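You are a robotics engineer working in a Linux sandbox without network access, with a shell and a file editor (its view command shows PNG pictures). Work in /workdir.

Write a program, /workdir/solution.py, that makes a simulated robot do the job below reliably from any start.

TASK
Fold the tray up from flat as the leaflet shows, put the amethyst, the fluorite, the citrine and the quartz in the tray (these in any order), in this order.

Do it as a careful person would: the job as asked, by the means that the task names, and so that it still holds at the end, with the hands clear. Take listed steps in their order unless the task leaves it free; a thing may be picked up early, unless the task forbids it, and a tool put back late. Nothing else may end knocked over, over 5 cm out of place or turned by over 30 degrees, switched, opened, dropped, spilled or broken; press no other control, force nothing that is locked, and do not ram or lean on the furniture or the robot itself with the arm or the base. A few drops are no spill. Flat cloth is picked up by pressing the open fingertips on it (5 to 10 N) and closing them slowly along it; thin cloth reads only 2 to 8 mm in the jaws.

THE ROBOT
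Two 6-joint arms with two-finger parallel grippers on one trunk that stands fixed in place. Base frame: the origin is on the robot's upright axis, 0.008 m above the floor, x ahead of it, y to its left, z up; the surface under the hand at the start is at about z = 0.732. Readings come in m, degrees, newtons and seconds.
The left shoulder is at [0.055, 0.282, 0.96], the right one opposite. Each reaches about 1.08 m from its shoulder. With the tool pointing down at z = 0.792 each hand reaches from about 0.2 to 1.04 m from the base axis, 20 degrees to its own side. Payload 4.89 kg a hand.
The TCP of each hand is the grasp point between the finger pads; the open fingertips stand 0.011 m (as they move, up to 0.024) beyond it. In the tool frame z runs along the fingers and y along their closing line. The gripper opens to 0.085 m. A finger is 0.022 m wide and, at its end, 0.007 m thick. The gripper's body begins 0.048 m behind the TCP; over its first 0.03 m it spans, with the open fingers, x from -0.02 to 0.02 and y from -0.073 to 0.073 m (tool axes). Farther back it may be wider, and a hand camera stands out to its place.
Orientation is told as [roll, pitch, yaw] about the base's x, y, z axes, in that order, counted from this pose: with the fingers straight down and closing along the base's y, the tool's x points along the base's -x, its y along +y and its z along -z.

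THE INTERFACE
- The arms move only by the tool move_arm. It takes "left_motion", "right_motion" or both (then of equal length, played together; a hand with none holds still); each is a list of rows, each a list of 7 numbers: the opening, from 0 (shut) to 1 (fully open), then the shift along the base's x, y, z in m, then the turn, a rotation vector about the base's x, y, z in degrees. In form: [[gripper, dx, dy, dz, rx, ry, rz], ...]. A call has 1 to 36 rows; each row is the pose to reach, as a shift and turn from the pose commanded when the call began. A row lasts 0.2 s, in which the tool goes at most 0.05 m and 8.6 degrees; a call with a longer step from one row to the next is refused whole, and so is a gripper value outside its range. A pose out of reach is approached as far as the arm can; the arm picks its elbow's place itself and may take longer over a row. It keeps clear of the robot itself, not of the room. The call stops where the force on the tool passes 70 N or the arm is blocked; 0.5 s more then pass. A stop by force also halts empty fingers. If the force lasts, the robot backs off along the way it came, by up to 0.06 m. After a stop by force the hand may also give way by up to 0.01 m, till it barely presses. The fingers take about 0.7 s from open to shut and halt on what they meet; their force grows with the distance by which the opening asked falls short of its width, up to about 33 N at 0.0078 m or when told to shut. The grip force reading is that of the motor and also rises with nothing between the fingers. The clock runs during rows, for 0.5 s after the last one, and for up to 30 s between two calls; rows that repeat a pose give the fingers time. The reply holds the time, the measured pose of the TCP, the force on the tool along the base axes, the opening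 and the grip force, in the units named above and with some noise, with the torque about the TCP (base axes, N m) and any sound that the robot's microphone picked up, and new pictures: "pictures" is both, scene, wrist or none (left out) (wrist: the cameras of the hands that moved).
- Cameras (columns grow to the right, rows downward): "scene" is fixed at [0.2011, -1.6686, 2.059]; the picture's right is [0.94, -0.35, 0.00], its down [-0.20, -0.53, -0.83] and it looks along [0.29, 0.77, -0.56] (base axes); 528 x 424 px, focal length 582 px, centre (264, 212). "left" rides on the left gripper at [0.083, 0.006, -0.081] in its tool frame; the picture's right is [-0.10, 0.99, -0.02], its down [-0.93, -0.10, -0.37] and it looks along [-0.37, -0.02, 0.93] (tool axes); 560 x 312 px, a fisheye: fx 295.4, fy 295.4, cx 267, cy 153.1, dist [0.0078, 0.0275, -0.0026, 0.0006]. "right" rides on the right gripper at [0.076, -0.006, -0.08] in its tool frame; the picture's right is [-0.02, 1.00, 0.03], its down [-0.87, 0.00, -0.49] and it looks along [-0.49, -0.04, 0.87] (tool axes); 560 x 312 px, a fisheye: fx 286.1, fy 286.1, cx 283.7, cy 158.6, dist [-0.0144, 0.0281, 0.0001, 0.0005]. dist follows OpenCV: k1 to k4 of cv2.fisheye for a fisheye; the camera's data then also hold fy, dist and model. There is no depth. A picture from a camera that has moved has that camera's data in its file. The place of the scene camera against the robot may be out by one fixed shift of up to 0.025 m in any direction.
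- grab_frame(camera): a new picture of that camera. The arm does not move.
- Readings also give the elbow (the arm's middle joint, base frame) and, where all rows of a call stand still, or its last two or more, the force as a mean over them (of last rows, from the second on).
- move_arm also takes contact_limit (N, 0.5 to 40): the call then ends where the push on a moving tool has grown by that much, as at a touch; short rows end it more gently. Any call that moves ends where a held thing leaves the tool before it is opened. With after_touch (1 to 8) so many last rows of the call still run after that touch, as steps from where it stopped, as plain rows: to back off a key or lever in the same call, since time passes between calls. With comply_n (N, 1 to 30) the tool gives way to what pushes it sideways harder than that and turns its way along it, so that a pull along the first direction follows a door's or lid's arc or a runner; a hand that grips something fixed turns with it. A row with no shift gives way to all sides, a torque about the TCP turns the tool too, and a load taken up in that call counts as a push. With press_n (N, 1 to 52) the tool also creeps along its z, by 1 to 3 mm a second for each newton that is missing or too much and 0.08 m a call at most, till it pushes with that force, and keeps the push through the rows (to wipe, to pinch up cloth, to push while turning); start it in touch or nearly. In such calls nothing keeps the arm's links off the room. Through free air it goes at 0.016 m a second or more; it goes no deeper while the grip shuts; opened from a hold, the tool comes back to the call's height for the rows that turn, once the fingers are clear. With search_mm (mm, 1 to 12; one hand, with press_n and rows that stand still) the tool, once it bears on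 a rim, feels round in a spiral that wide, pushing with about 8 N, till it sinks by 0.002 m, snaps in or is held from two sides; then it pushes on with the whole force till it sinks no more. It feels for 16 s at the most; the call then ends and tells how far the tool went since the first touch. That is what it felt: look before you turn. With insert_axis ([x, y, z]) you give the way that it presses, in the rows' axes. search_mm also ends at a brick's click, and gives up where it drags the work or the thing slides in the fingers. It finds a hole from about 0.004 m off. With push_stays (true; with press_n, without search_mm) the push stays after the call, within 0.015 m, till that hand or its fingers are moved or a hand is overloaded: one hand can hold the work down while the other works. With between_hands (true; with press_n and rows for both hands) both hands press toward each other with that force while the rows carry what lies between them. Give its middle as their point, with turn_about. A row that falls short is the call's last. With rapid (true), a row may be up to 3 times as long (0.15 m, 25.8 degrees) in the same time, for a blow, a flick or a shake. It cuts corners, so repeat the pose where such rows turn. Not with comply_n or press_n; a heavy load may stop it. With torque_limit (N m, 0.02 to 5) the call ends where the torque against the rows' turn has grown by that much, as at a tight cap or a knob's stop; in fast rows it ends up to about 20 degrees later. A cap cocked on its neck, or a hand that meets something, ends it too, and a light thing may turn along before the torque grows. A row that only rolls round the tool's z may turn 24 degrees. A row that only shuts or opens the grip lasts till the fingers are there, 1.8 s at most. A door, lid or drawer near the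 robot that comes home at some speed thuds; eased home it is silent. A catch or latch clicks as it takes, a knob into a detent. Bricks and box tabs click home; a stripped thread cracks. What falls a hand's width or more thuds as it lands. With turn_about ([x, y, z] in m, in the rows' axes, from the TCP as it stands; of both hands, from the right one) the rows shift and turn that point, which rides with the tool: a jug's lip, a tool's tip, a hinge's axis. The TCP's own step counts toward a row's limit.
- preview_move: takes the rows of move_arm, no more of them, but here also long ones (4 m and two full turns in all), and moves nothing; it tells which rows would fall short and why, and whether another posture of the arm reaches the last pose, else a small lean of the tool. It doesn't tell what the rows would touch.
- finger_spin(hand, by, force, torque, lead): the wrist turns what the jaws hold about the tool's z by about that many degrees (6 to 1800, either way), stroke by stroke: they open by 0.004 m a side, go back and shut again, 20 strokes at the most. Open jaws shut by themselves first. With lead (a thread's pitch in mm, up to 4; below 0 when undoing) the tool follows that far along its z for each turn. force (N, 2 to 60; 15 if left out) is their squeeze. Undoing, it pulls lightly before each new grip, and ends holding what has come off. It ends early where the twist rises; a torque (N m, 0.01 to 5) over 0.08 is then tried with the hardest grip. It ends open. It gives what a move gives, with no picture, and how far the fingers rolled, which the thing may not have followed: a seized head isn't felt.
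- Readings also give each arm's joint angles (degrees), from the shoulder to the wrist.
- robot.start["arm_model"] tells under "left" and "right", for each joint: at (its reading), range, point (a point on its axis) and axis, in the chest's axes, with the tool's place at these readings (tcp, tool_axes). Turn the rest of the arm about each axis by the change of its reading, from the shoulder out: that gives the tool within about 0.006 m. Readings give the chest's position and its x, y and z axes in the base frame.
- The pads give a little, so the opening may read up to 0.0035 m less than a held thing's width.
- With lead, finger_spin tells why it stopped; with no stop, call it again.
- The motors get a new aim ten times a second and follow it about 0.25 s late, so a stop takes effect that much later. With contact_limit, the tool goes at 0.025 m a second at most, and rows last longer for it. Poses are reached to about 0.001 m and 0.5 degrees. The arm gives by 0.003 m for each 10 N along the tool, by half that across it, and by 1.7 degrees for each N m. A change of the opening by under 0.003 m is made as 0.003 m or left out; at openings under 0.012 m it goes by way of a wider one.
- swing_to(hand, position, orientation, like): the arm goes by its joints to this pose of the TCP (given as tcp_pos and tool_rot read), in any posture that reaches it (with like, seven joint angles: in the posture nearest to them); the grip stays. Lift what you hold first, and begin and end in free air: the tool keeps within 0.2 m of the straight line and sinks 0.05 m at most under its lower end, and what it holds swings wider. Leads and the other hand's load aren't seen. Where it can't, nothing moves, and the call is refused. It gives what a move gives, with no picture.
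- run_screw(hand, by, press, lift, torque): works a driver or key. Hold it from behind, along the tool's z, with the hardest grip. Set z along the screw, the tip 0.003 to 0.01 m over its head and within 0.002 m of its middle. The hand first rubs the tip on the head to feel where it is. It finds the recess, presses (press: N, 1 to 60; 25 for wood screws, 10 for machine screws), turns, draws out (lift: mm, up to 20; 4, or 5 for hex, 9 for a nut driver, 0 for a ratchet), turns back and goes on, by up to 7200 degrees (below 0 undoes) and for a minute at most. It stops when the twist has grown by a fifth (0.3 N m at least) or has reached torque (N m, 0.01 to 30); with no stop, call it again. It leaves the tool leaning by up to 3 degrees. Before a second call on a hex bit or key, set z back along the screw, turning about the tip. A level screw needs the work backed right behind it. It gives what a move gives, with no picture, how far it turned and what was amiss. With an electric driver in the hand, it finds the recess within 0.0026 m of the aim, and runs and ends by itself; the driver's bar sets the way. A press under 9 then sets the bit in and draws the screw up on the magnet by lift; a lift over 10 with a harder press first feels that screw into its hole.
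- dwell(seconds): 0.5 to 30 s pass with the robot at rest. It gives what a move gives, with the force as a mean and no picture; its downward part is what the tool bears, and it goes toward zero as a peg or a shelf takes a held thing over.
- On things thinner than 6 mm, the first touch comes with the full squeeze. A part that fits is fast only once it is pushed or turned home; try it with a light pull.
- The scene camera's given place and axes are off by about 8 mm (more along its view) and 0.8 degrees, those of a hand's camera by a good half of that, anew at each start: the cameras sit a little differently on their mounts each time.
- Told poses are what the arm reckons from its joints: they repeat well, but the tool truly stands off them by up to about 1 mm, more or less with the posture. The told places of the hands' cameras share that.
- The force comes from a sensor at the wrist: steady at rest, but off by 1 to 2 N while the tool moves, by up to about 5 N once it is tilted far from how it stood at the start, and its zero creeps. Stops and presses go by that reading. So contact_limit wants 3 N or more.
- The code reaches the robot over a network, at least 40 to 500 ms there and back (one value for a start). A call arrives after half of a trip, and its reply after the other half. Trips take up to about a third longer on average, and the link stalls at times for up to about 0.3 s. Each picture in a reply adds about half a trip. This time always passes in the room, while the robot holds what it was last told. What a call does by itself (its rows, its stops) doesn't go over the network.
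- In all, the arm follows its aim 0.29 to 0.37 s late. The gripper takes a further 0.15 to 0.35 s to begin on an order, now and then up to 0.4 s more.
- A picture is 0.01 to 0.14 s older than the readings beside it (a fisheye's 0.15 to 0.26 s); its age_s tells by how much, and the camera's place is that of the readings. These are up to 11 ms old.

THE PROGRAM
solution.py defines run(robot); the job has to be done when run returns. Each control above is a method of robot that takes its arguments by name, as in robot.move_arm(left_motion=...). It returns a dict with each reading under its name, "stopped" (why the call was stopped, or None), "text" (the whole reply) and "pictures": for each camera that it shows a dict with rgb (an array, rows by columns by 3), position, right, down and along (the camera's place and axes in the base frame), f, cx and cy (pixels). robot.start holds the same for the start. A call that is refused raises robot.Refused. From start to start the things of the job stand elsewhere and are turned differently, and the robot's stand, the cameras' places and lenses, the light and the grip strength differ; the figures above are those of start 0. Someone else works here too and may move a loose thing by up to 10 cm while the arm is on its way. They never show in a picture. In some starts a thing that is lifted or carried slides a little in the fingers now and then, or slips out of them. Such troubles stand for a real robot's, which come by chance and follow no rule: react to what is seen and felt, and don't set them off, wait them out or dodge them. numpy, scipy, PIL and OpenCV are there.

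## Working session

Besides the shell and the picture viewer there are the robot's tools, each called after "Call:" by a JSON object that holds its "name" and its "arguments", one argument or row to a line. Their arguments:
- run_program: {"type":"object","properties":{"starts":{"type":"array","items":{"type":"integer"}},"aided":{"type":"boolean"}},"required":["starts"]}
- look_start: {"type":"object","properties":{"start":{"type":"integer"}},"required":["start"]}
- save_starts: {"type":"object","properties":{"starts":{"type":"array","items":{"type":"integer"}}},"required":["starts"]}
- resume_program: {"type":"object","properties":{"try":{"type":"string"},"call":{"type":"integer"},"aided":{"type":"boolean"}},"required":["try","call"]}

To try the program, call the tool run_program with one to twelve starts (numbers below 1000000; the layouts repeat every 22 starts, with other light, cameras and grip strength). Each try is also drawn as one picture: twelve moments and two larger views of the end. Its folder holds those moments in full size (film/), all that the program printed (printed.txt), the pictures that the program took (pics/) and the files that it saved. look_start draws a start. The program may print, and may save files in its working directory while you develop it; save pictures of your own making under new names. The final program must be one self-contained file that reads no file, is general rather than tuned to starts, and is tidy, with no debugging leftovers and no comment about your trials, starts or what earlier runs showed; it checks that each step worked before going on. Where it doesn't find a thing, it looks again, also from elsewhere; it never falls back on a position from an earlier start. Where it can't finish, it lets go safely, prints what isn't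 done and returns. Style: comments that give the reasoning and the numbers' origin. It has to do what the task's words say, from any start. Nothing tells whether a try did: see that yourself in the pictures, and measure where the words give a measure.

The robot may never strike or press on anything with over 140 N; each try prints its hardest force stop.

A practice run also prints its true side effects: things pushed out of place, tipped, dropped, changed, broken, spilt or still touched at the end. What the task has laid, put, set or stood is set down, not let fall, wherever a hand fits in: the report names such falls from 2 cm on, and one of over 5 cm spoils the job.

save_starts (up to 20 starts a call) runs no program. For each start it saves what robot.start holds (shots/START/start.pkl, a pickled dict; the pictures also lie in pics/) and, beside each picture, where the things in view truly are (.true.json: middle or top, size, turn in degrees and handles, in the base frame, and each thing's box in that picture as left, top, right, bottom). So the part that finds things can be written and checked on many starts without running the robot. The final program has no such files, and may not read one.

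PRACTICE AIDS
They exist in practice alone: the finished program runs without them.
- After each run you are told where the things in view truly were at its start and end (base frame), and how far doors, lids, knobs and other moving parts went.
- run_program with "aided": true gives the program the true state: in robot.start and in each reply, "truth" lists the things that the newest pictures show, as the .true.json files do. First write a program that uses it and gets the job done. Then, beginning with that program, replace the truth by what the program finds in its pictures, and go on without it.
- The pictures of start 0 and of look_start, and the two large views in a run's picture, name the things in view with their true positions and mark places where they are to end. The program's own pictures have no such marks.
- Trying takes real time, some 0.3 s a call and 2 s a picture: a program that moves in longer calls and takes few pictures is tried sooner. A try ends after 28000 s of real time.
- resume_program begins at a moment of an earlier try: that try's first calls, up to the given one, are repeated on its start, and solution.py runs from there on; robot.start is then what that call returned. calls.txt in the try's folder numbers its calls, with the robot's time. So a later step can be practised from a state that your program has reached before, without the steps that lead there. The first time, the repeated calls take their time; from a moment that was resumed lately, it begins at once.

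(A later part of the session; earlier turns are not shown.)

```bash
cd /workdir && cat src/1_core.py src/2_view.py
```

```text
import copy
import re
from collections import namedtuple
from functools import partial

import cv2
import numpy as np
from scipy import ndimage, optimize
from scipy.spatial.transform import Rotation

HANDS = ("left", "right")
SIDE = {"left": 1, "right": -1}
OTHER = {"left": "right", "right": "left"}
X, Y, Z = np.eye(3)
TOOL_DOWN = np.diag([-1.0, 1.0, -1.0])  # tool axes at roll = pitch = yaw = 0
JAW = 0.085                             # full opening
FINGER = 0.0113                         # half a finger's width, along the tool's x
WORKSPACE = (0.85, 0.0), (0.45, 0.9)    # middle and half size of all that the arms can reach

Pose = namedtuple("Pose", "p R width")  # TCP, tool axes as columns, opening in m


class GiveUp(Exception):
    """The job can't go on; the message says why."""


def sin(degrees):
    return np.sin(np.radians(degrees))


def cos(degrees):
    return np.cos(np.radians(degrees))


def unit(v):
    v = np.asarray(v, float)
    return v / np.maximum(np.linalg.norm(v, axis=-1, keepdims=True), 1e-12)


def turn(axis, degrees):
    return Rotation.from_rotvec(unit(axis) * degrees, degrees=True).as_matrix()


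def wrap(degrees, period):
    """The equivalent angle nearest to zero, for a shape that repeats with this period."""
    return (degrees + period / 2) % period - period / 2


def tip_length(width):
    """How far the fingertips stand beyond the TCP: 11 mm open and 24 mm shut, on 57.5 mm links."""
    return np.sqrt(0.0575 ** 2 - (width / 2 - 0.0055) ** 2) - 0.033


def fingertips(pose):
    return pose.p + pose.R[:, 2] * tip_length(pose.width)


def raised(pose, height):
    return pose._replace(p=pose.p + Z * height)


def tip_at(point, R, width=0.0, spot=(0, 0, 0)):
    """The pose that puts the fingertips' middle, or a spot beside it (tool axes), at the point."""
    return Pose(np.asarray(point, float) - R @ (Z * tip_length(width) + spot), R, width)


def shoulder(hand):
    """Where the arm's first two axes meet (from the robot's arm model)."""
    return np.array([0.06, 0.42 * SIDE[hand], 0.96])


def wrist_joints(hand, pose):
    """The wrist's three joints, from the hand to the forearm. The arm model has the first
    0.242 m behind the TCP, and 0.1 and 0.127 m between them."""
    last = pose.p - 0.242 * pose.R[:, 2]
    ahead = (last - shoulder(hand)) * (1, 1, 0)
    swing = np.degrees(np.arcsin(0.127 / np.linalg.norm(ahead)))
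    across = turn(Z, 90 + SIDE[hand] * swing) @ unit(ahead)
    middle = last - 0.1 * unit(np.cross(pose.R[:, 2], across))
    return np.array([last, middle, middle + 0.127 * SIDE[hand] * across])


def spare_reach(hand, pose):
    """How far the upper arm and forearm, 0.817 m together, are from fully stretched."""
    return 0.817 - np.linalg.norm(wrist_joints(hand, pose)[-1] - shoulder(hand))


def within_reach(hand, pose, spare=0.02):
    """The pose, drawn back toward the shoulder as far as needed."""
    while spare_reach(hand, pose) < spare:
        pose = pose._replace(p=pose.p + 0.003 * unit((shoulder(hand) - pose.p) * (1, 1, 0)))
    return pose


class Rig:
    """Moves the hands through absolute poses and keeps the newest readings."""

    def __init__(self, robot):
        self.robot = robot
        self.last = robot.start
        self.aim = {hand: self.measured(hand) for hand in HANDS}
        self.mount = {hand: np.zeros(6) for hand in HANDS}
        self.clicks = 0

    def measured(self, hand):
        R = Rotation.from_euler("xyz", self.last[hand + "_tool_rot"], degrees=True).as_matrix()
        return Pose(np.array(self.last[hand + "_tcp_pos"]), R @ TOOL_DOWN,
                    float(np.clip(self.last[hand + "_grip_width"], 0, JAW)))

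    def tip(self, hand):
        return fingertips(self.measured(hand))

    def force(self, hand):
        return np.array(self.last.get(hand + "_mean force", self.last[hand + "_contact_force"]))

    def sync(self, hand):
        """Rows count from the commanded pose, which stops and presses change untold."""
        self.aim[hand] = self.measured(hand)._replace(width=self.aim[hand].width)

    def note(self, reply):
        self.last = reply
        for line in reply["text"].splitlines():
            if line.startswith("heard"):
                self.clicks += line.count("click")

    def rows(self, hand, poses, speed, spin=40):
        """Poses 0.2 s apart along straight lines, at so many m and degrees a second at most."""
        rows, a = [], self.aim[hand]
        for b in poses:
            turned = Rotation.from_matrix(b.R @ a.R.T).as_rotvec(degrees=True)
            count = max(np.linalg.norm(b.p - a.p) / speed, np.linalg.norm(turned) / spin) / 0.2
            count = max(1, int(np.ceil(count - 1e-6)))
            for t in np.arange(1, count + 1) / count:
                R = Rotation.from_rotvec(turned * t, degrees=True).as_matrix() @ a.R
                rows.append(Pose(a.p + (b.p - a.p) * t, R, a.width + (b.width - a.width) * t))
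            a = b
        return rows

    def move(self, paths, speed=0.2, spin=40, rest=0, laden=False, **options):
        """Plays {hand: poses}, then `rest` rows standing still. Returns why it stopped, or None."""
        rows = {hand: self.rows(hand, poses, speed, spin) for hand, poses in paths.items()}
        count = max(map(len, rows.values())) + rest
        for path in rows.values():
            path += path[-1:] * (count - len(path))
        for first in range(0, count, 36):
            motions = {}
            for hand, path in rows.items():
                a = self.aim[hand]
                motions[hand + "_motion"] = [
                    np.r_[np.clip(b.width / JAW, 0, 1), b.p - a.p,
                          Rotation.from_matrix(b.R @ a.R.T).as_rotvec(degrees=True)].tolist()
                    for b in path[first:first + 36]]
            self.note(self.robot.move_arm(**motions, **options))
            for hand, path in rows.items():
                self.aim[hand] = path[first:first + 36][-1]
                if self.last["stopped"] or "press_n" in options:
                    self.sync(hand)
            stopped = self.last["stopped"]
            # Card that parts from both fingers is told as a lost grip; unless laden, that is no trouble.
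            parted = stopped and not laden and re.search(r"row (\d+).*held thing left", stopped)
            if parted:
                done = first + int(parted[1]) - 1
                return self.move({hand: path[done:] for hand, path in rows.items()}, speed, spin, **options)
            if stopped:
                return stopped
        return None

    def go(self, hand, poses, **options):
        return self.move({hand: poses}, **options)

    def travel(self, paths, speed=0.22):
        """A move through free air, where the measured pose at rest is the commanded one."""
        stopped = self.move(paths, speed, rest=2)
        if stopped:
            raise GiveUp("an arm was stopped on its way (%s)" % stopped)
        for hand in paths:
            self.sync(hand)

    def dwell(self, seconds):
        self.note(self.robot.dwell(seconds=seconds))

    def look(self, hand):
        picture = self.robot.grab_frame(camera=hand)["pictures"][hand]
        return View(picture, hand, self.mount[hand], {h: self.measured(h) for h in HANDS})


# ---------------------------------------------------------------- pictures

class Grid:
    """Square cells on a level plane: rows run along x and columns along y."""

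    def __init__(self, middle, half, step):
        self.step = step
        counts = np.round(np.broadcast_to(half, 2) / step).astype(int)
        axes = [m + step * np.arange(-n, n + 1) for m, n in zip(middle, counts)]
        self.xy = np.stack(np.meshgrid(*axes, indexing="ij"), -1)
        self.shape = self.xy.shape[:2]

    def at(self, z):
        return np.dstack([self.xy, np.full(self.shape, z)])

    def read(self, layer, points):
        """The layer's values at these points; zero outside the grid."""
        cells = (np.asarray(points)[..., :2] - self.xy[0, 0]) / self.step
        values = ndimage.map_coordinates(np.asarray(layer, float), cells.reshape(-1, 2).T, order=1)
        return values.reshape(cells.shape[:-1])


def hand_hulls(pose):
    """Corner points of convex pieces that enclose a hand."""
    half, tip = pose.width / 2, tip_length(pose.width)
    # Cross-sections as (z, half extent in x, least y, greatest y) in tool axes, from the tip back.
    sections = [(tip + 0.002, 0.013, half - 0.002, half + 0.010),
                (tip - 0.036, 0.016, half - 0.002, half + 0.017),
                (tip - 0.044, 0.022, half - 0.004, half + 0.034),
                (-0.046, 0.022, 0.0, 0.070),
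                (-0.080, 0.040, 0.0, 0.070),
                (-0.130, 0.046, 0.0, 0.046),
                (-0.190, 0.050, 0.0, 0.050),
                (-0.300, 0.070, 0.0, 0.070)]
    pieces = [[(sx * x, sy * y, z) for z, x, *ys in pair for sx in (-1, 1) for y in ys]
              for pair in zip(sections, sections[1:]) for sy in (-1, 1)]
    camera = [(x, y, z) for x in (0.03, 0.11) for y in (-0.03, 0.03) for z in (-0.135, -0.065)]
    return [pose.p + np.array(piece) @ pose.R.T for piece in pieces + [camera]]


class View:
    """A picture from a hand's fisheye camera."""

    def __init__(self, picture, hand, mount, poses):
        self.hand = hand
        self.mount = mount  # shift and turn against the told place; shared, so calibration applies
        self.picture = picture
        self.axes = Rotation.from_matrix(
            np.column_stack([picture[k] for k in ("right", "down", "along")])).as_matrix()
        self.rgb = cv2.GaussianBlur(np.asarray(picture["rgb"], np.float32), (0, 0), 0.7)
        # Without red, pale card stands out best from wood, the table's top and its own brown cuts.
        self.light = self.rgb[..., 1:].mean(2)
        hidden = np.zeros(self.light.shape, np.uint8)
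        for owner, pose in poses.items():
            for piece in hand_hulls(pose)[:6 if owner == hand else None]:  # its own fingers only
                if np.all(unit(piece - self.eye) @ self.axes[:, 2] > -0.3):
                    cv2.fillConvexPoly(hidden, cv2.convexHull(self.project(piece).astype(np.int32)), 1)
        rows, columns = np.indices(hidden.shape)
        # The lens goes dark about 1.1 focal lengths from the picture's centre.
        in_lens = np.hypot(columns - picture["cx"], rows - picture["cy"]) < 1.08 * picture["f"]
        self.clear = ndimage.binary_erosion(in_lens & (hidden == 0), iterations=3).astype(np.float32)

    @property
    def eye(self):
        return self.picture["position"] + self.axes @ self.mount[:3]

    def project(self, points):
        picture = self.picture
        ray = (points - self.eye) @ (self.axes @ Rotation.from_rotvec(self.mount[3:]).as_matrix())
        off_axis = np.hypot(ray[..., 0], ray[..., 1]) + 1e-12
        angle = np.arctan2(off_axis, ray[..., 2])
        stretch = np.polyval(np.r_[picture["dist"][::-1], 1], angle ** 2) * angle / off_axis
        return (ray[..., :2] * stretch[..., None] * (picture["f"], picture["fy"])
                + (picture["cx"], picture["cy"]))

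    @staticmethod
    def read(image, pixels):
        return ndimage.map_coordinates(image, [pixels[..., 1], pixels[..., 0]], order=1, mode="nearest")

    def plan(self, image, points):
        """The image laid onto a grid of points, and where these are in sight."""
        pixels = self.project(points).astype(np.float32)
        return (cv2.remap(image, pixels, None, cv2.INTER_LINEAR, borderMode=cv2.BORDER_REPLICATE),
                cv2.remap(self.clear, pixels, None, cv2.INTER_NEAREST) > 0)

    def across(self, points, along, outward):
        """The pixels of points on an edge, and the picture's direction outward across it."""
        pixels = self.project(points)
        tangent = unit(self.project(points + 1e-4 * along) - pixels)
        out = self.project(points + 1e-4 * outward) - pixels
        return pixels, unit(out - tangent * np.sum(out * tangent, -1, keepdims=True))

    def drop(self, pixels, normals):
        """By what share the light falls across these pixels; shares don't change with exposure."""
        inner, outer = (self.read(self.light, pixels + s * normals) for s in (-1.2, 1.2))
        return (inner - outer) / (np.maximum(inner, outer) + 10)


def light_slopes(views, grid, z):
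    """Which way the light grows on a level plane, as a mean over the views."""
    slope, count = np.zeros((2, *grid.shape), np.float32), np.zeros(grid.shape, np.float32)
    for view in views:
        light, clear = view.plan(view.light, grid.at(z))
        rise = np.array(np.gradient(cv2.GaussianBlur(np.log(light + 10), (0, 0), 1.2)))
        clear = ndimage.binary_erosion(clear, iterations=2)
        slope += clear * rise / (np.hypot(*rise) + 0.04)  # all clear edges count alike
        count += clear
    return slope / np.maximum(count, 1)


def outline_scores(slope, grid, points, outward, yaw):
    """For an outline turned by `yaw` and laid at each cell, how much light falls off across it."""
    R = turn(Z, yaw)
    cells = np.round((points @ R.T)[:, :2].T / grid.step).astype(int)
    reach, scores = np.abs(cells).max(), 0
    for axis in (0, 1):
        kernel = np.zeros((2 * reach + 1,) * 2, np.float32)
        np.add.at(kernel, tuple(cells + reach), -(outward @ R.T)[:, axis])
        scores = scores + cv2.filter2D(slope[axis], -1, kernel, borderType=cv2.BORDER_CONSTANT)
    return scores
```

```bash
cd /workdir && cat src/3_tray.py src/4_table.py
```

```text
# ---------------------------------------------------------------- the tray's shape

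# The blank's pattern, measured from its middle: u runs along it and v across. It is scaled to
# the size that the cameras find.
CARD = 0.0028                      # thickness; the creases lie in its middle plane
WALL_V, WALL = 0.069, 0.048        # a long wall's crease, and the height of all walls
EAR_U, EAR_END = 0.100, 0.165      # an ear's crease and its end
END_U, TOP_U, INNER_U, FLAP_END = 0.103, 0.151, 0.1576, 0.204  # an end flap's creases and end
SLOT_U, SLOT_V = (0.0943, 0.0987), (0.0215, 0.0505)

Panel = namedtuple("Panel", "parent pivot axis outline cuts")
Edges = namedtuple("Edges", "point along outward face panel")


def make_panels():
    """The blank's panels by name. `cuts` are the outline's free edges, by their first corner."""
    def panel(parent, crease, outward, outline, cuts, su=1, sv=1):
        return Panel(parent, outward * crease + Z * CARD / 2, np.cross(outward, Z),
                     np.array([(su * u, sv * v, CARD) for u, v in outline]), cuts)

    def strip(u0, u1, half):
        return [(u0, half), (u1, half), (u1, -half), (u0, -half)]

    rim = WALL_V + WALL
    wall = [(-EAR_U, WALL_V), (-EAR_U, rim), (EAR_U, rim), (EAR_U, WALL_V)]
    ear = [(EAR_U, 0.1145), (0.141, 0.112), (EAR_END, 0.0995), (EAR_END, 0.073), (EAR_U, 0.072)]
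    inner = [(INNER_U, 0.066), (FLAP_END, 0.0635), (FLAP_END, -0.0635), (INNER_U, -0.066)]
    panels = {"base": panel(None, 0, X, strip(-END_U, END_U, WALL_V), [])}
    for s in (1, -1):
        panels["wall", s] = panel("base", WALL_V, s * Y, wall, [1], sv=s)
        panels["outer", s] = panel("base", END_U, s * X, strip(END_U, TOP_U, 0.070), [0, 2], s)
        panels["top", s] = panel(("outer", s), TOP_U, s * X, strip(TOP_U, INNER_U, 0.066), [], s)
        panels["inner", s] = panel(("top", s), INNER_U, s * X, inner, [0, 1, 2], s)
        for end in (1, -1):
            panels["ear", end, s] = panel(("wall", s), EAR_U, end * X, ear, [0, 1, 2], end, s)
    return panels


def pattern_edges(spacing=0.004):
    """Points along the cut edges and the slots of the flat blank, on its upper face."""
    lines = [(name, p.outline[i], p.outline[i + 1], p.outline.mean(0), 1)
             for name, p in PANELS.items() for i in p.cuts]
    for mirror in np.array([(1, 1, 1), (1, -1, 1), (-1, 1, 1), (-1, -1, 1)]):
        slot = mirror * [(SLOT_U[i], SLOT_V[j], CARD) for i, j in ((0, 0), (0, 1), (1, 1), (1, 0))]
        lines += [("base", slot[i - 1], slot[i], slot.mean(0), -1) for i in range(4)]
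    rows = []
    for name, a, b, middle, sense in lines:
        outward = np.cross(unit(b - a), Z)
        outward *= sense * np.sign(outward @ (a - middle))
        count = max(1, round(np.linalg.norm(b - a) / spacing))
        rows += [(a + (b - a) * (k + 0.5) / count, unit(b - a), outward, Z, NAMES.index(name))
                 for k in range(count)]
    return Edges(*map(np.array, zip(*rows)))


PANELS = make_panels()
NAMES = list(PANELS)
PATTERN = pattern_edges()


class Tray:
    """Where the tray lies and how far each crease is folded. U points to the robot's left
    and V toward the robot; heights count from the table."""

    def __init__(self, z):
        self.middle = np.array([0.0, 0.0, z])
        self.yaw = 90.0
        self.scale = 1.0
        self.fold = dict.fromkeys(NAMES, 0.0)

    @property
    def axes(self):
        return turn(Z, self.yaw)

    @property
    def U(self):
        return self.axes[:, 0]

    @property
    def V(self):
        return self.axes[:, 1]

    def moved(self, middle, yaw):
        other = copy.copy(self)
        other.middle, other.yaw = np.array(middle), yaw
        return other

    def steps_to(self, goal):
        """The tray on its way to the goal, every 2 cm or 8 degrees."""
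        shift, turned = goal.middle - self.middle, goal.yaw - self.yaw
        count = int(max(np.linalg.norm(shift) / 0.02, abs(turned) / 8)) + 2
        return [self.moved(self.middle + t * shift, self.yaw + t * turned) for t in np.linspace(0, 1, count)]

    def swap_ends(self):
        """After a half turn: the same tray, told so that U points to the left again."""
        self.yaw %= 180
        self.fold = {"base": 0.0} | {(kind, *signs): self.fold[(kind, *(-s for s in signs))]
                                     for kind, *signs in NAMES[1:]}

    def at(self, u, v, z):
        return self.middle + self.axes @ (u, v, z) * self.scale

    def local(self, points):
        return (points - self.middle) @ self.axes / self.scale

    def loose(self):
        """The creases that have been bent and aren't locked by the tabs, so their angles have to be seen."""
        return [name for name in NAMES[1:]
                if max(self.fold[name], self.fold[PANELS[name].parent]) > 10
                and (name[0] == "wall" or self.fold["inner", name[1]] < 80)]

    def frames(self):
        """For each panel (R, t) such that a point p of the pattern lies at scale * R p + t."""
        frames = {None: (self.axes, self.middle)}
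        for name, panel in PANELS.items():
            R, t = frames[panel.parent]
            own = turn(panel.axis, self.fold[name])
            frames[name] = R @ own, t + self.scale * R @ (panel.pivot - own @ panel.pivot)
        return [np.array([frames[name][i] for name in NAMES]) for i in (0, 1)]

    def edges(self):
        R, t = (part[PATTERN.panel] for part in self.frames())
        point, along, outward, face = (np.einsum("nij,nj->ni", R, part) for part in PATTERN[:4])
        return Edges(self.scale * point + t, along, outward, face, PATTERN.panel)

    def outlines(self):
        return [self.scale * panel.outline @ R.T + t for panel, R, t in zip(PANELS.values(), *self.frames())]

    def gap(self, points):
        """How far these points lie from the tray, seen from above."""
        points, gaps = self.local(points)[..., :2], []
        for outline in self.outlines():
            corners = self.local(outline)[:, :2]
            gaps.append(np.linalg.norm(points - np.clip(points, corners.min(0), corners.max(0)), axis=-1))
        return np.min(gaps, 0)

    def silhouette(self, view):
        mask = np.zeros(view.light.shape, np.uint8)
        for outline in self.outlines():
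            if np.all((outline - view.eye) @ view.axes[:, 2] > 0):
                border = np.linspace(outline, np.roll(outline, -1, 0), 8, axis=1).reshape(-1, 3)
                cv2.fillPoly(mask, [view.project(border).round().astype(np.int32)], 1)
        return ndimage.binary_dilation(mask, iterations=2)

    def covered(self, points, eye):
        """Which of these points have a panel between them and the eye."""
        hidden = np.zeros(len(points), bool)
        for panel, R, t in zip(PANELS.values(), *self.frames()):
            a, b = ((q - t) @ R / self.scale - Z * CARD / 2 for q in (points, eye))
            share = a[:, 2] / (a[:, 2] - b[2] + 1e-12)
            hit = (a + (b - a) * share[:, None])[:, :2]
            corners = panel.outline[:, :2]
            hidden |= ((share > 0) & (share < 1)
                       & np.all((hit > corners.min(0) - 0.001) & (hit < corners.max(0) + 0.001), 1))
        return hidden

    def seen(self, view):
        """The edge points that the view should show: their numbers, pixels and outward normals.
        Either the pale face ends at such a point, or, seen from behind, the dark cut begins."""
        edges = self.edges()
        sight = unit(view.eye - edges.point)
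        face_on = np.sum(sight * edges.face, 1) > 0
        cut_on = np.sum(sight * edges.outward, 1) > 0.5
        pixels, normals = view.across(edges.point, edges.along,
                                      np.where(face_on[:, None], edges.outward, -edges.face))
        lifted = edges.point + 0.002 * edges.outward + 0.001 * edges.face
        shown = (face_on | cut_on) & (view.read(view.clear, pixels) > 0.99) & ~self.covered(lifted, view.eye)
        # While an ear still lies beside an end flap, only a slit parts the two.
        for end in (1, -1):
            side = np.sign(PATTERN.point[:, 1])
            flat = np.where(side > 0, self.fold["wall", 1], self.fold["wall", -1]) < 60
            shown &= ~(flat & (edges.panel == NAMES.index(("outer", end))))
        return np.flatnonzero(shown), pixels[shown], normals[shown]


# ---------------------------------------------------------------- finding the tray

def search_tray(tray, views, grid):
    """Slides the tray's outline over the views and puts the tray where most light falls off
    across it. Lying panels are sought at the table's height and standing ones at the rim's."""
    edges = tray.edges()
    standing = np.abs(edges.face[:, 2]) < 0.5
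    outward = np.where(standing[:, None], -edges.face, edges.outward) @ tray.axes
    points = tray.local(edges.point) * tray.scale
    groups = [(points[use], outward[use]) for use in (
        (points[:, 2] < 0.006) & ~standing & (edges.panel > 0), standing & (edges.outward[:, 2] > 0.9))]
    for end in (1, -1):
        if tray.fold["inner", end] > 80:  # a finished end wall's rim is a fold, not a cut
            rim = np.array([(end * END_U, v, WALL) for v in np.linspace(-WALL_V, WALL_V, 35)])
            groups[1] = np.r_[groups[1][0], rim * tray.scale], np.r_[groups[1][1], [end * X] * len(rim)]
    layers = [(light_slopes(views, grid, tray.middle[2] + points[:, 2].mean()), points, outward)
              for points, outward in groups if len(points)]
    best = -np.inf
    for yaw in tray.yaw + np.arange(-90, 90, 3):
        score = sum(outline_scores(slope, grid, points, outward, yaw) for slope, points, outward in layers)
        if score.max() > best:
            best, tray.yaw = score.max(), yaw
            tray.middle[:2] = grid.xy[np.unravel_index(score.argmax(), grid.shape)]


def search_crease(tray, view, name):
    """Sets a crease to the angle at which the cut edges of its panel show best, or flat if they
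    don't show along half their length."""
    def evidence(angle):
        tray.fold[name] = angle
        numbers, pixels, normals = tray.seen(view)
        own = np.isin(PATTERN.panel[numbers], panels)
        drops = np.max([view.drop(pixels[own] + s * normals[own], normals[own]) for s in (-2, 0, 2)], 0)
        return np.sum(np.clip(drops, 0, 0.2) - 0.1)

    panels = [NAMES.index(name)] + [NAMES.index(("inner", name[1]))] * (name[0] == "outer")
    total, angle = max((evidence(angle), angle) for angle in np.arange(0, 106, 1.5))
    tray.fold[name] = angle if total > 0 else 0.0


def match_edges(tray, view, reach):
    """For each edge point in sight, the likeliest fall of light within `reach` (m) of it."""
    numbers, pixels, normals = tray.seen(view)
    distance = np.linalg.norm(tray.edges().point[numbers] - view.eye, axis=1)
    shares = np.linspace(-1, 1, 61)
    offsets = np.maximum(reach * view.picture["f"] / distance, 2)[:, None] * shares
    line = pixels[:, None] + offsets[..., None] * normals[:, None]
    inner, outer = (view.read(view.light, line + s * normals[:, None]) for s in (-1, 1))
    pick = np.argmax((inner - outer) * (1 - 0.2 * shares ** 4), 1)
    found = line[np.arange(len(pick)), pick]
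    good = (np.abs(shares[pick]) < 0.8) & (view.drop(found, normals) > 0.07)
    return numbers, found, normals, good


def fit_tray(tray, views, reaches, folds=(), mounts=(), height=False):
    """Refines the tray's place, and these creases, on ever nearer edges. With `mounts` the cameras'
    places and the blank's size are found too. Returns each view's share of edges found."""
    def state():
        return np.concatenate([tray.middle, [tray.yaw, tray.scale], [tray.fold[n] for n in folds], *mounts])

    def adopt(x):
        tray.middle, tray.yaw, tray.scale = x[:3].copy(), x[3], x[4]
        tray.fold.update(zip(folds, x[5:]))
        for mount, values in zip(mounts, x[5 + len(folds):].reshape(-1, 6)):
            mount[:] = values

    def misfit(change):
        adopt(first + change * spread)
        points = tray.edges().point
        gaps = np.concatenate([np.sum((view.project(points[numbers]) - found) * normals, 1)[good]
                               for view, (numbers, found, normals, good) in zip(views, matches)])
        return np.r_[np.sign(gaps) * np.sqrt(np.log1p(gaps ** 2)), 2 * change]

    # How far each unknown may be off. A hand camera's told place is about 3 mm and 0.3 degrees
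    # off along each axis.
    spread = np.concatenate([[0.02, 0.02, 0.02 if height else 1e-6, 10, 0.03 if mounts else 1e-6],
                             [10] * len(folds), *[[0.003] * 3 + [0.005] * 3] * len(mounts)])
    first, change = state(), np.zeros(len(spread))
    for reach in reaches:
        matches = [match_edges(tray, view, reach) for view in views]
        change = optimize.least_squares(misfit, change, method="lm", max_nfev=8 * (len(change) + 1)).x
        adopt(first + change * spread)
    found = [match_edges(tray, view, reaches[-1])[3] for view in views]
    return np.array([good.mean() if len(good) > 30 else np.nan for good in found])


# ---------------------------------------------------------------- the table and what is on it

RIM = 0.017                             # width of the lighter wooden rim round the top
BLOCK = np.array([0.054, 0.046, 0.012])  # the pale block under a mineral, give or take 8 %
# Log colour of each mineral against its block: red less green, blue less green, and lightness.
MINERALS = {"amethyst": (0.2, 0.35, -0.7), "fluorite": (-0.35, -0.1, -0.7),
            "citrine": (0.15, -0.45, -0.55), "quartz": (0.15, -0.05, -1.05)}
MINERAL_TOP, MINERAL_RADIUS = 0.048, 0.038
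TALL = 0.27                             # the leaflet; nothing else on the table stands higher


class Table:
    """The table's front edge, where its top is bare, and where minerals and other things stand."""

    def __init__(self, views, tray):
        self.z = tray.middle[2]
        self.grid = Grid(*WORKSPACE, 0.003)
        self.find_edge(views, tray)
        self.sort_out(views, tray)

    def inside(self, points):
        """How far behind the front edge these points lie."""
        return np.asarray(points)[..., :2] @ self.inward[:2] - self.edge

    def place(self, inside, y):
        """The point on the top at this y that lies so far behind the front edge."""
        return np.array([(self.edge + inside - y * self.inward[1]) / self.inward[0], y, self.z])

    def room_at(self, points):
        """The level distance to the nearest thing that is neither the tray nor a mineral."""
        return self.grid.read(self.room - 1, points) + 1  # 1 m where the grid ends

    def find_edge(self, views, tray):
        """Seeks the line where the top gives way to the lighter rim, with another change of colour
        a rim's width nearer to the robot."""
        lighter, change, count = np.zeros((3, *self.grid.shape))
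        for view in views:
            rgb, clear = view.plan(view.rgb, self.grid.at(self.z))
            rise = -np.gradient(cv2.GaussianBlur(np.log(rgb + 10), (0, 0), 0.8), axis=0)
            lighter += clear * rise[..., 0] / (np.abs(rise[..., 0]) + 0.1)
            change += clear * (1 - 0.1 / (np.abs(rise).max(2) + 0.1))
            count += clear
        lighter, change = lighter / np.maximum(count, 1), change / np.maximum(count, 1)
        best = -np.inf
        for angle in np.arange(-20, 20, 0.25):
            inward, along = turn(Z, angle).T[:2]
            edges = tray.middle @ inward - np.arange(0, 0.4, 0.001)
            lines = edges[:, None, None] * inward + np.linspace(-0.45, 0.45, 90)[:, None] * along
            score = (self.grid.read(lighter, lines + RIM * inward) + 0.5 * self.grid.read(change, lines)).mean(1)
            if score.max() > best:
                best, self.edge = score.max(), edges[score.argmax()]
                self.angle, self.inward, self.along = angle, inward, along

    def bare_pixels(self, view, tray):
        """The pixels that show the bare top: large patches without an outline in them, of the
        colour that is commonest behind the front edge. Shadows are too soft to make outlines."""
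        colour = np.log(cv2.GaussianBlur(view.rgb, (0, 0), 1) + 10)
        rough = np.sqrt(np.sum(np.square(np.gradient(colour, axis=(0, 1))), axis=(0, 3)))
        cells = self.grid.at(self.z)[::3, ::3]
        sample, clear = view.plan(np.dstack([colour, rough]), cells)
        clear &= (np.abs(self.inside(cells) - 0.16) < 0.13) & (np.abs(cells[..., 1]) < 0.5) & (tray.gap(cells) > 0.03)
        if clear.sum() < 50:
            return np.zeros(rough.shape, bool)
        *usual, grain = np.median(sample[clear], 0)
        outline = max(0.05, 3.5 * grain)
        patches = ndimage.label(ndimage.binary_erosion((rough < outline) & (view.clear > 0), iterations=2))[0]
        columns, rows = view.project(cells[clear]).astype(int).T
        bare = np.zeros(rough.shape, bool)
        for number in np.flatnonzero(np.bincount(patches[rows, columns])[1:] > 50) + 1:
            off = np.median(colour[patches == number], 0) - usual
            if np.ptp(off) < 0.1 and abs(off.mean()) < 0.4:
                bare |= patches == number
        return ndimage.binary_dilation(bare, iterations=3)

    def sort_out(self, views, tray):
        """A place is bare if any view sees the top there. What is left over, apart from the tray,
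        is a mineral if it is small, low and stands free, and otherwise something to keep off."""
        grid, cells = self.grid, self.grid.at(self.z)
        masks = [self.bare_pixels(view, tray) for view in views]
        bare = np.zeros(grid.shape, bool)
        for view, mask in zip(views, masks):
            share, clear = view.plan(mask.astype(np.float32), cells)
            bare |= clear & (share > 0.5)
        top = cv2.fillConvexPoly(np.zeros(grid.shape, np.uint8),
                                 cv2.convexHull(cv2.findNonZero(bare.astype(np.uint8))), 1) > 0
        top &= self.inside(cells) > RIM
        taken = ndimage.binary_opening(top & ~bare & (tray.gap(cells) > 0.002), iterations=3)
        depth = ndimage.distance_transform_edt(taken) * grid.step
        ring = 0.055 * np.array([turn(Z, angle) @ X for angle in range(0, 360, 15)])
        masks = [(mask | tray.silhouette(view)) * view.clear for view, mask in zip(views, masks)]
        self.minerals, others = [], taken.copy()
        # The largest circle inside a block is 21 to 25 mm in radius; blur and shade add or take 10.
        for point in cells[(depth == ndimage.maximum_filter(depth, 15)) & (depth > 0.015) & (depth < 0.036)]:
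            above = point + Z * np.linspace(0.06, 0.1, 5)[:, None]
            air = np.max([view.read(mask, view.project(above)) for view, mask in zip(views, masks)], 0)
            if air.mean() > 0.55 and grid.read(taken, point + ring).mean() < 0.4 and grid.read(others, point):
                self.minerals.append(point)
                others &= np.linalg.norm(cells - point, axis=2) > 0.055
        self.room = ndimage.distance_transform_edt(~ndimage.binary_opening(others, iterations=3)) * grid.step
        self.margin = ndimage.distance_transform_edt(top) * grid.step


Block = namedtuple("Block", "foot yaw size")  # middle of its underside, and its long side's direction


def find_block(views, near):
    """The block under a mineral within 35 mm of a point on the table, or None. Its top is lighter
    than its sides and the table; crystals hide up to half of its outline."""
    grid = Grid(near, 0.075, 0.001)
    slope = light_slopes(views, grid, near[2] + BLOCK[2])
    ends = np.array([(s / 2, t, 0) for s in (1, -1) for t in np.linspace(-0.48, 0.48, 25)])
    square = np.r_[ends, ends[:, [1, 0, 2]]]
    allowed = np.linalg.norm(grid.xy - near[:2], axis=2) < 0.035
    best, block = 0.28 * len(square), None
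    for yaw in range(0, 180, 3):
        for size in np.linspace(0.92, 1.08, 5):
            score = allowed * outline_scores(slope, grid, square * BLOCK * size, np.trunc(2 * square), yaw)
            if score.max() > best:
                best, cell = score.max(), np.unravel_index(score.argmax(), grid.shape)
                block = Block(np.r_[grid.xy[cell], near[2]], yaw, size)
    return block


def name_mineral(view, block, names):
    """Which of these minerals stands on the block, by its colour against the block's own."""
    def colours(half, z):
        points = block.foot + Grid((0, 0), half, 0.001).at(z) @ turn(Z, block.yaw).T
        return np.log(view.plan(view.rgb, points)[0].reshape(-1, 3) + 5)

    top = colours(0.45 * BLOCK[:2], BLOCK[2])
    tint = colours(0.014, 0.028).mean(0) - np.median(top[top[:, 2] >= np.percentile(top[:, 2], 80)], 0)
    look = np.array([tint[0] - tint[1], tint[2] - tint[1], tint.mean()])
    return min(names, key=lambda name: np.linalg.norm(look - MINERALS[name]))
```

```bash
cd /workdir && cat src/5_strokes.py; sed -n 1,260p src/6_job.py
```

```text
# ---------------------------------------------------------------- the strokes that fold

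# A crease keeps a little over half of the angle that it was bent to, and some ten degrees more if
# it is held there a while. So what has to stand square by itself is bent to 155 or 170 degrees.
# Each hand works on the end of the tray that lies on its own side.

def leaning(tray, hand, outward=0, forward=0):
    """Tool axes with the jaws closing along the tray and the camera on the robot's side. The wrist
    leans by these angles toward the hand's own end of the tray and toward the robot."""
    z = -unit(Z + tray.U * SIDE[hand] * sin(outward) / cos(outward) + tray.V * sin(forward) / cos(forward))
    x = unit(tray.V - z * (tray.V @ z))
    return np.column_stack([x, np.cross(z, x), z])


def finger(tray, hand, u, v, z, R, spot=(0, 0, 0)):
    """The shut fingers at a place on the tray; u counts toward the hand's own end."""
    return tip_at(tray.at(SIDE[hand] * u, v, z), R, 0.0, spot)


def behind(angle, radius, offset):
    """A point behind a panel folded to this angle: how far out from its crease, and how far up."""
    return radius * cos(angle) + offset * sin(angle), radius * sin(angle) - offset * cos(angle)


def watching(tray, hand):
    """From here the camera sees the whole tray past the other hand."""
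    return finger(tray, hand, 0.13, 0.03, 0.15, leaning(tray, hand, 20))


def wall_pose(tray, hand, angle, radius=0.036):
    """The fingertips' corner under the front wall. Lower than 45 degrees, the wrist would meet the trunk."""
    out, up = behind(angle, radius, CARD / 2)
    R = leaning(tray, hand, 10, np.interp(angle, (40, 130), (45, 25)))
    return finger(tray, hand, 0.01, WALL_V + out, CARD / 2 + up, R, -FINGER * X)


def ear_pose(tray, hand, side, angle):
    """The fingers bear on the ear first with their narrow side, later with their back."""
    out, inward = behind(angle, 0.038, CARD / 2 + 0.006 * abs(sin(angle)) + FINGER * abs(cos(angle)))
    return finger(tray, hand, EAR_U + out, side * (WALL_V - inward), 0.013, leaning(tray, hand, 22))


def flap_pose(tray, hand, angle, v=0.055):
    """The fingertips' corner under the front edge of an end flap, where it overhangs the table."""
    out, up = behind(angle, 0.08, 0.007)
    R = leaning(tray, hand, 10, 45)
    return finger(tray, hand, END_U + out, v, up, R, -FINGER * X)


def on_inner_wall(outer, tipped, offset=0.004):
    """(u, z) of a fingertip 33 mm along the inner wall, when the outer wall stands at `outer`
    degrees and the inner one is tipped inward from upright. The wall's top takes half the bend."""
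    top = min(90, (tipped + outer - 90) / 2)
    out, up = behind(90 + tipped, 0.033, offset)
    return (END_U + WALL * cos(outer) - (INNER_U - TOP_U) * sin(top) + out,
            CARD / 2 + WALL * sin(outer) + (INNER_U - TOP_U) * cos(top) + up)


def inner_tip(tray, hand, u, z, lean, width=0.0):
    """The tip of the finger that is nearer the tray's middle, rounded to 2 mm, at (u, z)."""
    return tip_at(tray.at(SIDE[hand] * u, 0, z), leaning(tray, hand, lean), width,
                  (0, -SIDE[hand] * (width / 2 + 0.002), -0.002))


def under_flap(tray, hand):
    return inner_tip(tray, hand, FLAP_END + 0.006, 0.025, 45)


def astride(tray, hand, tipped):
    """One finger rolls the inner wall down while the other keeps the outer wall from falling back."""
    u, z = on_inner_wall(np.interp(tipped, (75, 110), (84, 89)), tipped)
    lean = np.interp(tipped, (75, 90, 110, 150), (17, 22, 22, 0))  # keeps the load on the pad's side
    outside = END_U + np.interp(tipped, (75, 100, 120), (0.014, 0.007, 0.003))
    return inner_tip(tray, hand, u, z, lean, (outside - u + 0.002 * sin(lean)) / cos(lean) - 0.002)


# ---------------------------------------------------------------- where to work

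# The blank is folded with its middle this far behind the table's edge: far enough to lie firm, and
# near enough for the front wall and 30 mm of the end flaps to overhang, so a finger gets under them.
FOLD_INSIDE = 0.036
TURN_INSIDE = 0.08   # the flat blank is squared up here, as it wanders while it turns
FILL_INSIDE = 0.12   # the finished tray stands 5 cm clear of the edge


def body(hand, pose):
    """Points on the outside of a hand and under its wrist, whose joints are 0.11 m across."""
    wrist = wrist_joints(hand, pose)[:, None] + 0.055 * np.array([X, -X, Y, -Y, -Z])
    return np.concatenate([*hand_hulls(pose), *wrist])


def box_gap(points, half):
    return np.linalg.norm(np.maximum(np.abs(points[..., :2]) - half, 0), axis=-1)


def route_gap(route, points):
    """How near the flat blank comes to these points while it slides along a route of trays."""
    return np.min([box_gap(step.local(points), half) for a, b in zip(route, route[1:]) for step in a.steps_to(b)
                   for half in ((FLAP_END, WALL_V), (EAR_END, WALL_V + WALL))], 0)


def site_gap(site, points):
    """How near these points come to the blank as it is turned round, or to the low hands at its ends."""
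    local = site.local(points)
    return np.minimum(box_gap(local, 0) - np.hypot(FLAP_END, WALL_V), box_gap(local, (0.32, 0.035)))


def work_gap(route, points):
    return np.minimum(route_gap(route, points), site_gap(route[-1], points))


def in_the_way(route, minerals):
    return work_gap(route, minerals) < MINERAL_RADIUS + 0.02


def plan_route(tray, table):
    """Chooses a place along the table's edge and the way there: clear of other things, near the
    middle between the arms, and with few minerals to set aside."""
    others = table.grid.at(table.z)[(table.room > 0) & (table.room <= table.grid.step)]
    least_gap = min(0.025, route_gap([tray, tray], others).min(initial=1))
    minerals = np.reshape(table.minerals, (-1, 3))
    options = []
    for y in np.arange(-0.24, 0.25, 0.02):
        site = tray.moved(table.place(FOLD_INSIDE, y), 90 + table.angle)
        poses = [(hand, pose) for hand in HANDS for pose in (
            under_flap(site, hand), flap_pose(site, hand, 0), ear_pose(site, hand, -1, -10),
            finger(site, hand, 0, 0, 0.09, leaning(site, hand, 20)))]
        points = np.concatenate([body(*pose) for pose in poses])
        shortfalls = [0.02 - min(spare_reach(*pose) for pose in poses),
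                      0.02 - site_gap(site, others).min(initial=1),
                      (0.06 - table.room_at(points[points[:, 2] < table.z + TALL]).min()) / 4]
        for first_y in (tray.middle[1], y):
            pivot = table.place(TURN_INSIDE, first_y)
            route = [tray.moved(tray.middle, tray.yaw), tray.moved(pivot, tray.yaw), tray.moved(pivot, site.yaw), site]
            short = np.maximum([*shortfalls, least_gap - route_gap(route, others).min(initial=1)], 0).sum()
            options.append((500 * short + np.sum(in_the_way(route, minerals)) + 30 * y ** 2 + abs(y - tray.middle[1]),
                            route))
    return min(options, key=lambda option: option[0])[1]


# ---------------------------------------------------------------- the job

class Bench:
    """Knows where things are, by looking and touching, and moves the hands among them."""

    def __init__(self, robot):
        self.rig = Rig(robot)
        self.tray = Tray(0.74)  # a table's usual height, till the cameras and a touch tell better
        self.table = None

    def obstacles(self, points, ignore=None):
        """(level distance, height) for each thing. Others get 30 mm more: they may overhang their feet."""
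        table = self.table
        found = [(table.room_at(points) - 0.03, TALL),
                 (self.tray.gap(points), np.max(np.concatenate(self.tray.outlines())[:, 2]) - table.z)]
        return found + [(np.linalg.norm((points - mineral)[:, :2], axis=1) - MINERAL_RADIUS, MINERAL_TOP)
                        for mineral in table.minerals if mineral is not ignore]

    def arch(self, hand, goal, laden=False):
        """A way to the pose that rises just enough to pass 15 mm over whatever is on it."""
        path = [self.rig.aim[hand]] + self.rig.rows(hand, [goal], 0.15)
        load = np.array([turn(Z, angle) @ (MINERAL_RADIUS, 0, -0.005) for angle in range(0, 360, 30)])
        bodies = [np.r_[body(hand, pose), fingertips(pose) + load * laden] for pose in path]
        things = [self.obstacles(points) for points in bodies]
        # A hand that starts or ends beside something only has to come no nearer to it.
        nearest = [min(0.015, *(things[i][k][0][bodies[i][:, 2] < self.table.z + top].min(initial=1) - 0.003
                                for i in (0, -1))) for k, (_, top) in enumerate(things[0])]
        heights = np.array([pose.p[2] + max((self.table.z + top + 0.015 - points[gaps < near, 2]).max(initial=0)
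                                            for (gaps, top), near in zip(around, nearest))
                            for pose, points, around in zip(path, bodies, things)])
        heights = ndimage.maximum_filter1d(heights, 3, mode="nearest")
        heights = np.minimum(np.maximum.accumulate(heights), np.maximum.accumulate(heights[::-1])[::-1])
        return [within_reach(hand, raised(pose, z - pose.p[2]), 0.005) for pose, z in zip(path, heights)] + [goal]

    def hop(self, hand, goal, *then):
        self.rig.travel({hand: self.arch(hand, within_reach(hand, goal)) + list(then)})

    def rise(self, hand, height=0.11):
        """Straight up, till the fingertips are so high over the table."""
        pose = self.rig.aim[hand]
        lift = self.tray.middle[2] + height - fingertips(pose)[2]
        if lift > 0:
            self.rig.travel({hand: [within_reach(hand, raised(pose, lift), 0.005)]})

    def withdraw(self, hands=HANDS):
        """Up above everything on the table, then out to the side."""
        high, paths = self.tray.middle[2] + TALL + 0.09, {}
        for hand in hands:
            self.rise(hand)
            pose, rest = self.rig.aim[hand], Pose(np.array([0.6, 0.45 * SIDE[hand], high]), TOOL_DOWN, 0.0)
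            if np.linalg.norm(pose.p - rest.p) > 0.03:
                paths[hand] = [within_reach(hand, raised(pose, high - pose.p[2])), rest]
        if paths:
            self.rig.travel(paths)

    def survey(self, attempt=0):
        """Pictures of the whole table from above; from other places at each further attempt."""
        self.withdraw()
        views = []
        for x, y in ((0.76, 0.45), (0.79, 0.17), (0.62, 0.2)):
            shift = 0.04 * (0, 1, -1)[attempt % 3]
            self.rig.travel({hand: [within_reach(hand, self.rig.aim[hand]._replace(
                p=np.array([x + shift, SIDE[hand] * (y + abs(shift)), self.rig.aim[hand].p[2]])))] for hand in HANDS})
            views += [self.rig.look(hand) for hand in HANDS]
        self.withdraw()
        return views

    def over_tray(self, hand, yaw=0):
        R = turn(Z, yaw) @ TOOL_DOWN
        self.hop(hand, tip_at(self.tray.middle + 0.22 * Z + 0.05 * R[:, 0], R))
        return self.rig.look(hand)

    def free_hand(self, point):
        """The hand for this place, with the other one out of its way. Near the middle, either will do."""
        hand = min(HANDS, key=lambda h: np.linalg.norm(point - shoulder(h)) + 0.05 * np.linalg.norm(point - self.rig.aim[h].p))
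        self.withdraw([OTHER[hand]])
        return hand

    def touch(self, hand, pose, margin):
        """Feels downward for a surface that lies within `margin` of the fingertips in this pose."""
        self.hop(hand, raised(pose, 0.08), raised(pose, margin))
        return self.rig.go(hand, [raised(pose, -margin)], speed=0.01, contact_limit=3)

    def calibrate(self):
        """Finds the flat blank, touches it for the table's height and then uses its outline, seen
        from many sides, to learn how the cameras really sit on the hands."""
        rig, tray = self.rig, self.tray
        for attempt in range(4):
            views = self.survey(attempt)
            search_tray(tray, views, Grid(*WORKSPACE, 0.005))
            if not np.nanmean(fit_tray(tray, views, (0.015, 0.01), height=True)) > 0.4:
                continue
            self.table = Table(views, tray)
            toucher = self.free_hand(tray.middle)
            for hand in (OTHER[toucher], toucher):
                self.withdraw([OTHER[hand]])
                views += [self.over_tray(hand, yaw) for yaw in (-40, 40)]
            if not self.touch(toucher, within_reach(toucher, tip_at(tray.middle, TOOL_DOWN)), 0.035):
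                continue
            tray.middle[2] = rig.tip(toucher)[2] - CARD
            self.rise(toucher)
            if np.nanmin(fit_tray(tray, views, (0.015, 0.006, 0.003), mounts=list(rig.mount.values()))) > 0.8:
                self.table = Table(views, tray)
                return
            for mount in rig.mount.values():
                mount[:] = 0
        raise GiveUp("the flat tray wasn't found")

    def look_round(self, attempt=0):
        """Finds the tray and the minerals anew."""
        for extra in range(3):
            views = self.survey(attempt + extra)
            if self.track_tray(views, Grid(*WORKSPACE, 0.004)):
                self.table.sort_out(views, self.tray)
                return
        raise GiveUp("the tray can't be found any more")

    def track_tray(self, views, grid=None):
        """Refits the tray where it was, or else searches the grid for it. Tells whether it was found."""
        for search in (False, True)[:1 + (grid is not None)]:
            trial = copy.deepcopy(self.tray)
            if search:
                search_tray(trial, views, grid)
            if np.nanmean(fit_tray(trial, views, (0.012, 0.006, 0.003), folds=trial.loose())) > 0.6:
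                self.tray = trial
                return True
        return False

    def find_tray(self, hand=None):
        if not self.track_tray([self.over_tray(hand or self.free_hand(self.tray.middle))], Grid(self.tray.middle, 0.36, 0.004)):
            self.look_round()

    def slide_blank(self, goal, end=0):
        """Slides the flat blank under the open fingertips: rubber holds on card better than card
        does on the table. They shift it by its base, but turn it only by pulling an end round."""
        def pose_on(tray):
            return tip_at(tray.at(end * (END_U + TOP_U) / 2, -0.012, 0.008), turn(Z, 90 * end) @ leaning(tray, "left"), JAW)

        rig, first = self.rig, pose_on(self.tray)
        hand = self.free_hand(first.p)
        self.hop(hand, raised(first, 0.05))
        if not rig.go(hand, [within_reach(hand, first)], speed=0.025, contact_limit=8):
            rig.go(hand, [rig.aim[hand]], rest=6, press_n=12, push_stays=True)
            self.lead_tray(hand, goal, speed=0.05, spin=20, press_n=12)
        self.rise(hand)

    def shift_by_wall(self, goal):
        """Moves the tray over the table by a long wall that stands, pinched from above."""
        rig, tray = self.rig, self.tray
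        side = 1 if tray.fold["wall", 1] > 60 else -1
        hand = self.free_hand(tray.middle)
        out, up = behind(tray.fold["wall", side], 0.022, 0)
        R = (turn(tray.U, side * (tray.fold["wall", side] - 90))
             @ turn(Z, -90 if goal.yaw > tray.yaw else 90) @ leaning(tray, hand))
        wide, shut = (tip_at(tray.at(0, side * (WALL_V + out), up), R, width) for width in (0.03, 0.0))
        self.hop(hand, raised(wide, 0.045))
        if not rig.go(hand, [wide], speed=0.025, contact_limit=5):
            rig.go(hand, [shut], speed=0.005, rest=4)
            self.lead_tray(hand, goal, speed=0.06, spin=30)
            rig.go(hand, [rig.aim[hand]._replace(width=wide.width)], rest=4)
        self.rise(hand)

    def lead_tray(self, hand, goal, **options):
        """Moves the hand as if it were fixed to the tray, till the tray lies at the goal."""
        tray, pose = self.tray, self.rig.aim[hand]
        self.rig.go(hand, [Pose(step.at(*tray.local(pose.p)), step.axes @ tray.axes.T @ pose.R, pose.width)
                           for step in tray.steps_to(goal)], rest=2, **options)
        tray.middle, tray.yaw = goal.middle.copy(), goal.yaw
        if not 0 <= tray.yaw < 180:
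            tray.swap_ends()

    def settle_tray(self, place, within=0.007):
        """Brings the tray to this place, looking again after each move."""
        for _ in range(10):
            self.find_tray()
            tray = self.tray
            off, askew = np.linalg.norm(place.local(tray.middle) * (0.5, 1, 0)), place.yaw - tray.yaw
            if off < within and abs(askew) < 2.5:
                return
            if max(tray.fold["wall", 1], tray.fold["wall", -1]) > 60:
                self.shift_by_wall(place)
            elif off > 0.025 or abs(askew) < 2.5:
                self.slide_blank(tray.moved(place.middle, tray.yaw))
            else:  # by the end that lies farther from the edge; the blank follows by four fifths
                self.slide_blank(tray.moved(tray.middle, tray.yaw + np.clip(1.25 * askew + np.sign(askew), -50, 50)),
                                 np.sign(askew))
        raise GiveUp("the tray doesn't slide to where it is wanted")


class Folder:
    """Folds the blank at the table's edge: one hand holds the base down while the other works."""

    def __init__(self, bench, site):
        self.bench, self.rig, self.site = bench, bench.rig, site
        self.holder = None

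    @property
    def tray(self):
        return self.bench.tray

    def fold(self):
        """The leaflet's order: long walls, ears, end walls, inner walls."""
        first = self.bench.free_hand(self.site.middle)
        second = OTHER[first]
        self.crease(first, ("wall", 1), self.bend_wall, 76)
        self.turn_round()
        self.crease(first, ("wall", 1), self.bend_wall, 76)
        for hand in (first, second):
            for side in (1, -1):
                self.crease(hand, ("ear", SIDE[hand], side), partial(self.turn_ear, side), 70)
        self.square_walls(second)
        for hand in (second, first):
            self.crease(hand, ("outer", SIDE[hand]), self.lift_flap, 22)
        for hand in (first, second):
            self.lock_end(hand)
        self.release()

    def crease(self, hand, name, stroke, least):
        """Makes the stroke till the camera sees the crease rest at this angle or more."""
        for _ in range(4):
            self.hold(OTHER[hand])
            stroke(hand)
            self.bench.rise(hand)
            self.inspect(hand, name)
            if self.tray.fold[name] >= least:
                return
        raise GiveUp("a crease of the tray (%s) doesn't stay folded" % name[0])

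    def inspect(self, hand, name=None):
        """Looks where the tray lies, and how far this crease stands. Puts it back if it has left the edge."""
        bench = self.bench
        if not self.holder:
            bench.hop(OTHER[hand], finger(self.tray, OTHER[hand], 0.2, 0, 0.15, leaning(self.tray, OTHER[hand], 20)))
        bench.hop(hand, watching(self.tray, hand))
        view = self.rig.look(hand)
        if name:
            search_crease(self.tray, view, name)
        if bench.track_tray([view]):
            overhang = [-bench.table.inside(self.tray.at(u, 0.055, 0)) for u in (-0.18, 0.18)]
            if min(overhang) > 0.004 and bench.table.inside(self.tray.middle) > 0.02:
                return True
        self.release()
        bench.settle_tray(self.site)
        return False

    def hold(self, hand):
        """Presses the base down: hard against the push on the back wall, and later lightly, more
        upright and in the middle, to stay clear of the end that stands."""
        u, lean, force = (0.045, 33, 40) if self.tray.fold["wall", 1] < 60 else (0.01, 20, 25)
        for _ in range(4):
            if self.holder == hand:
                return
            self.release()
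            if not self.inspect(OTHER[hand]):
                continue
            pose = finger(self.tray, hand, u, 0, 0.009, leaning(self.tray, hand, lean))
            self.bench.hop(hand, raised(pose, 0.08), pose)
            self.rig.go(hand, [self.rig.aim[hand]], rest=7, press_n=force, push_stays=True, insert_axis=[0, 0, -1])
```

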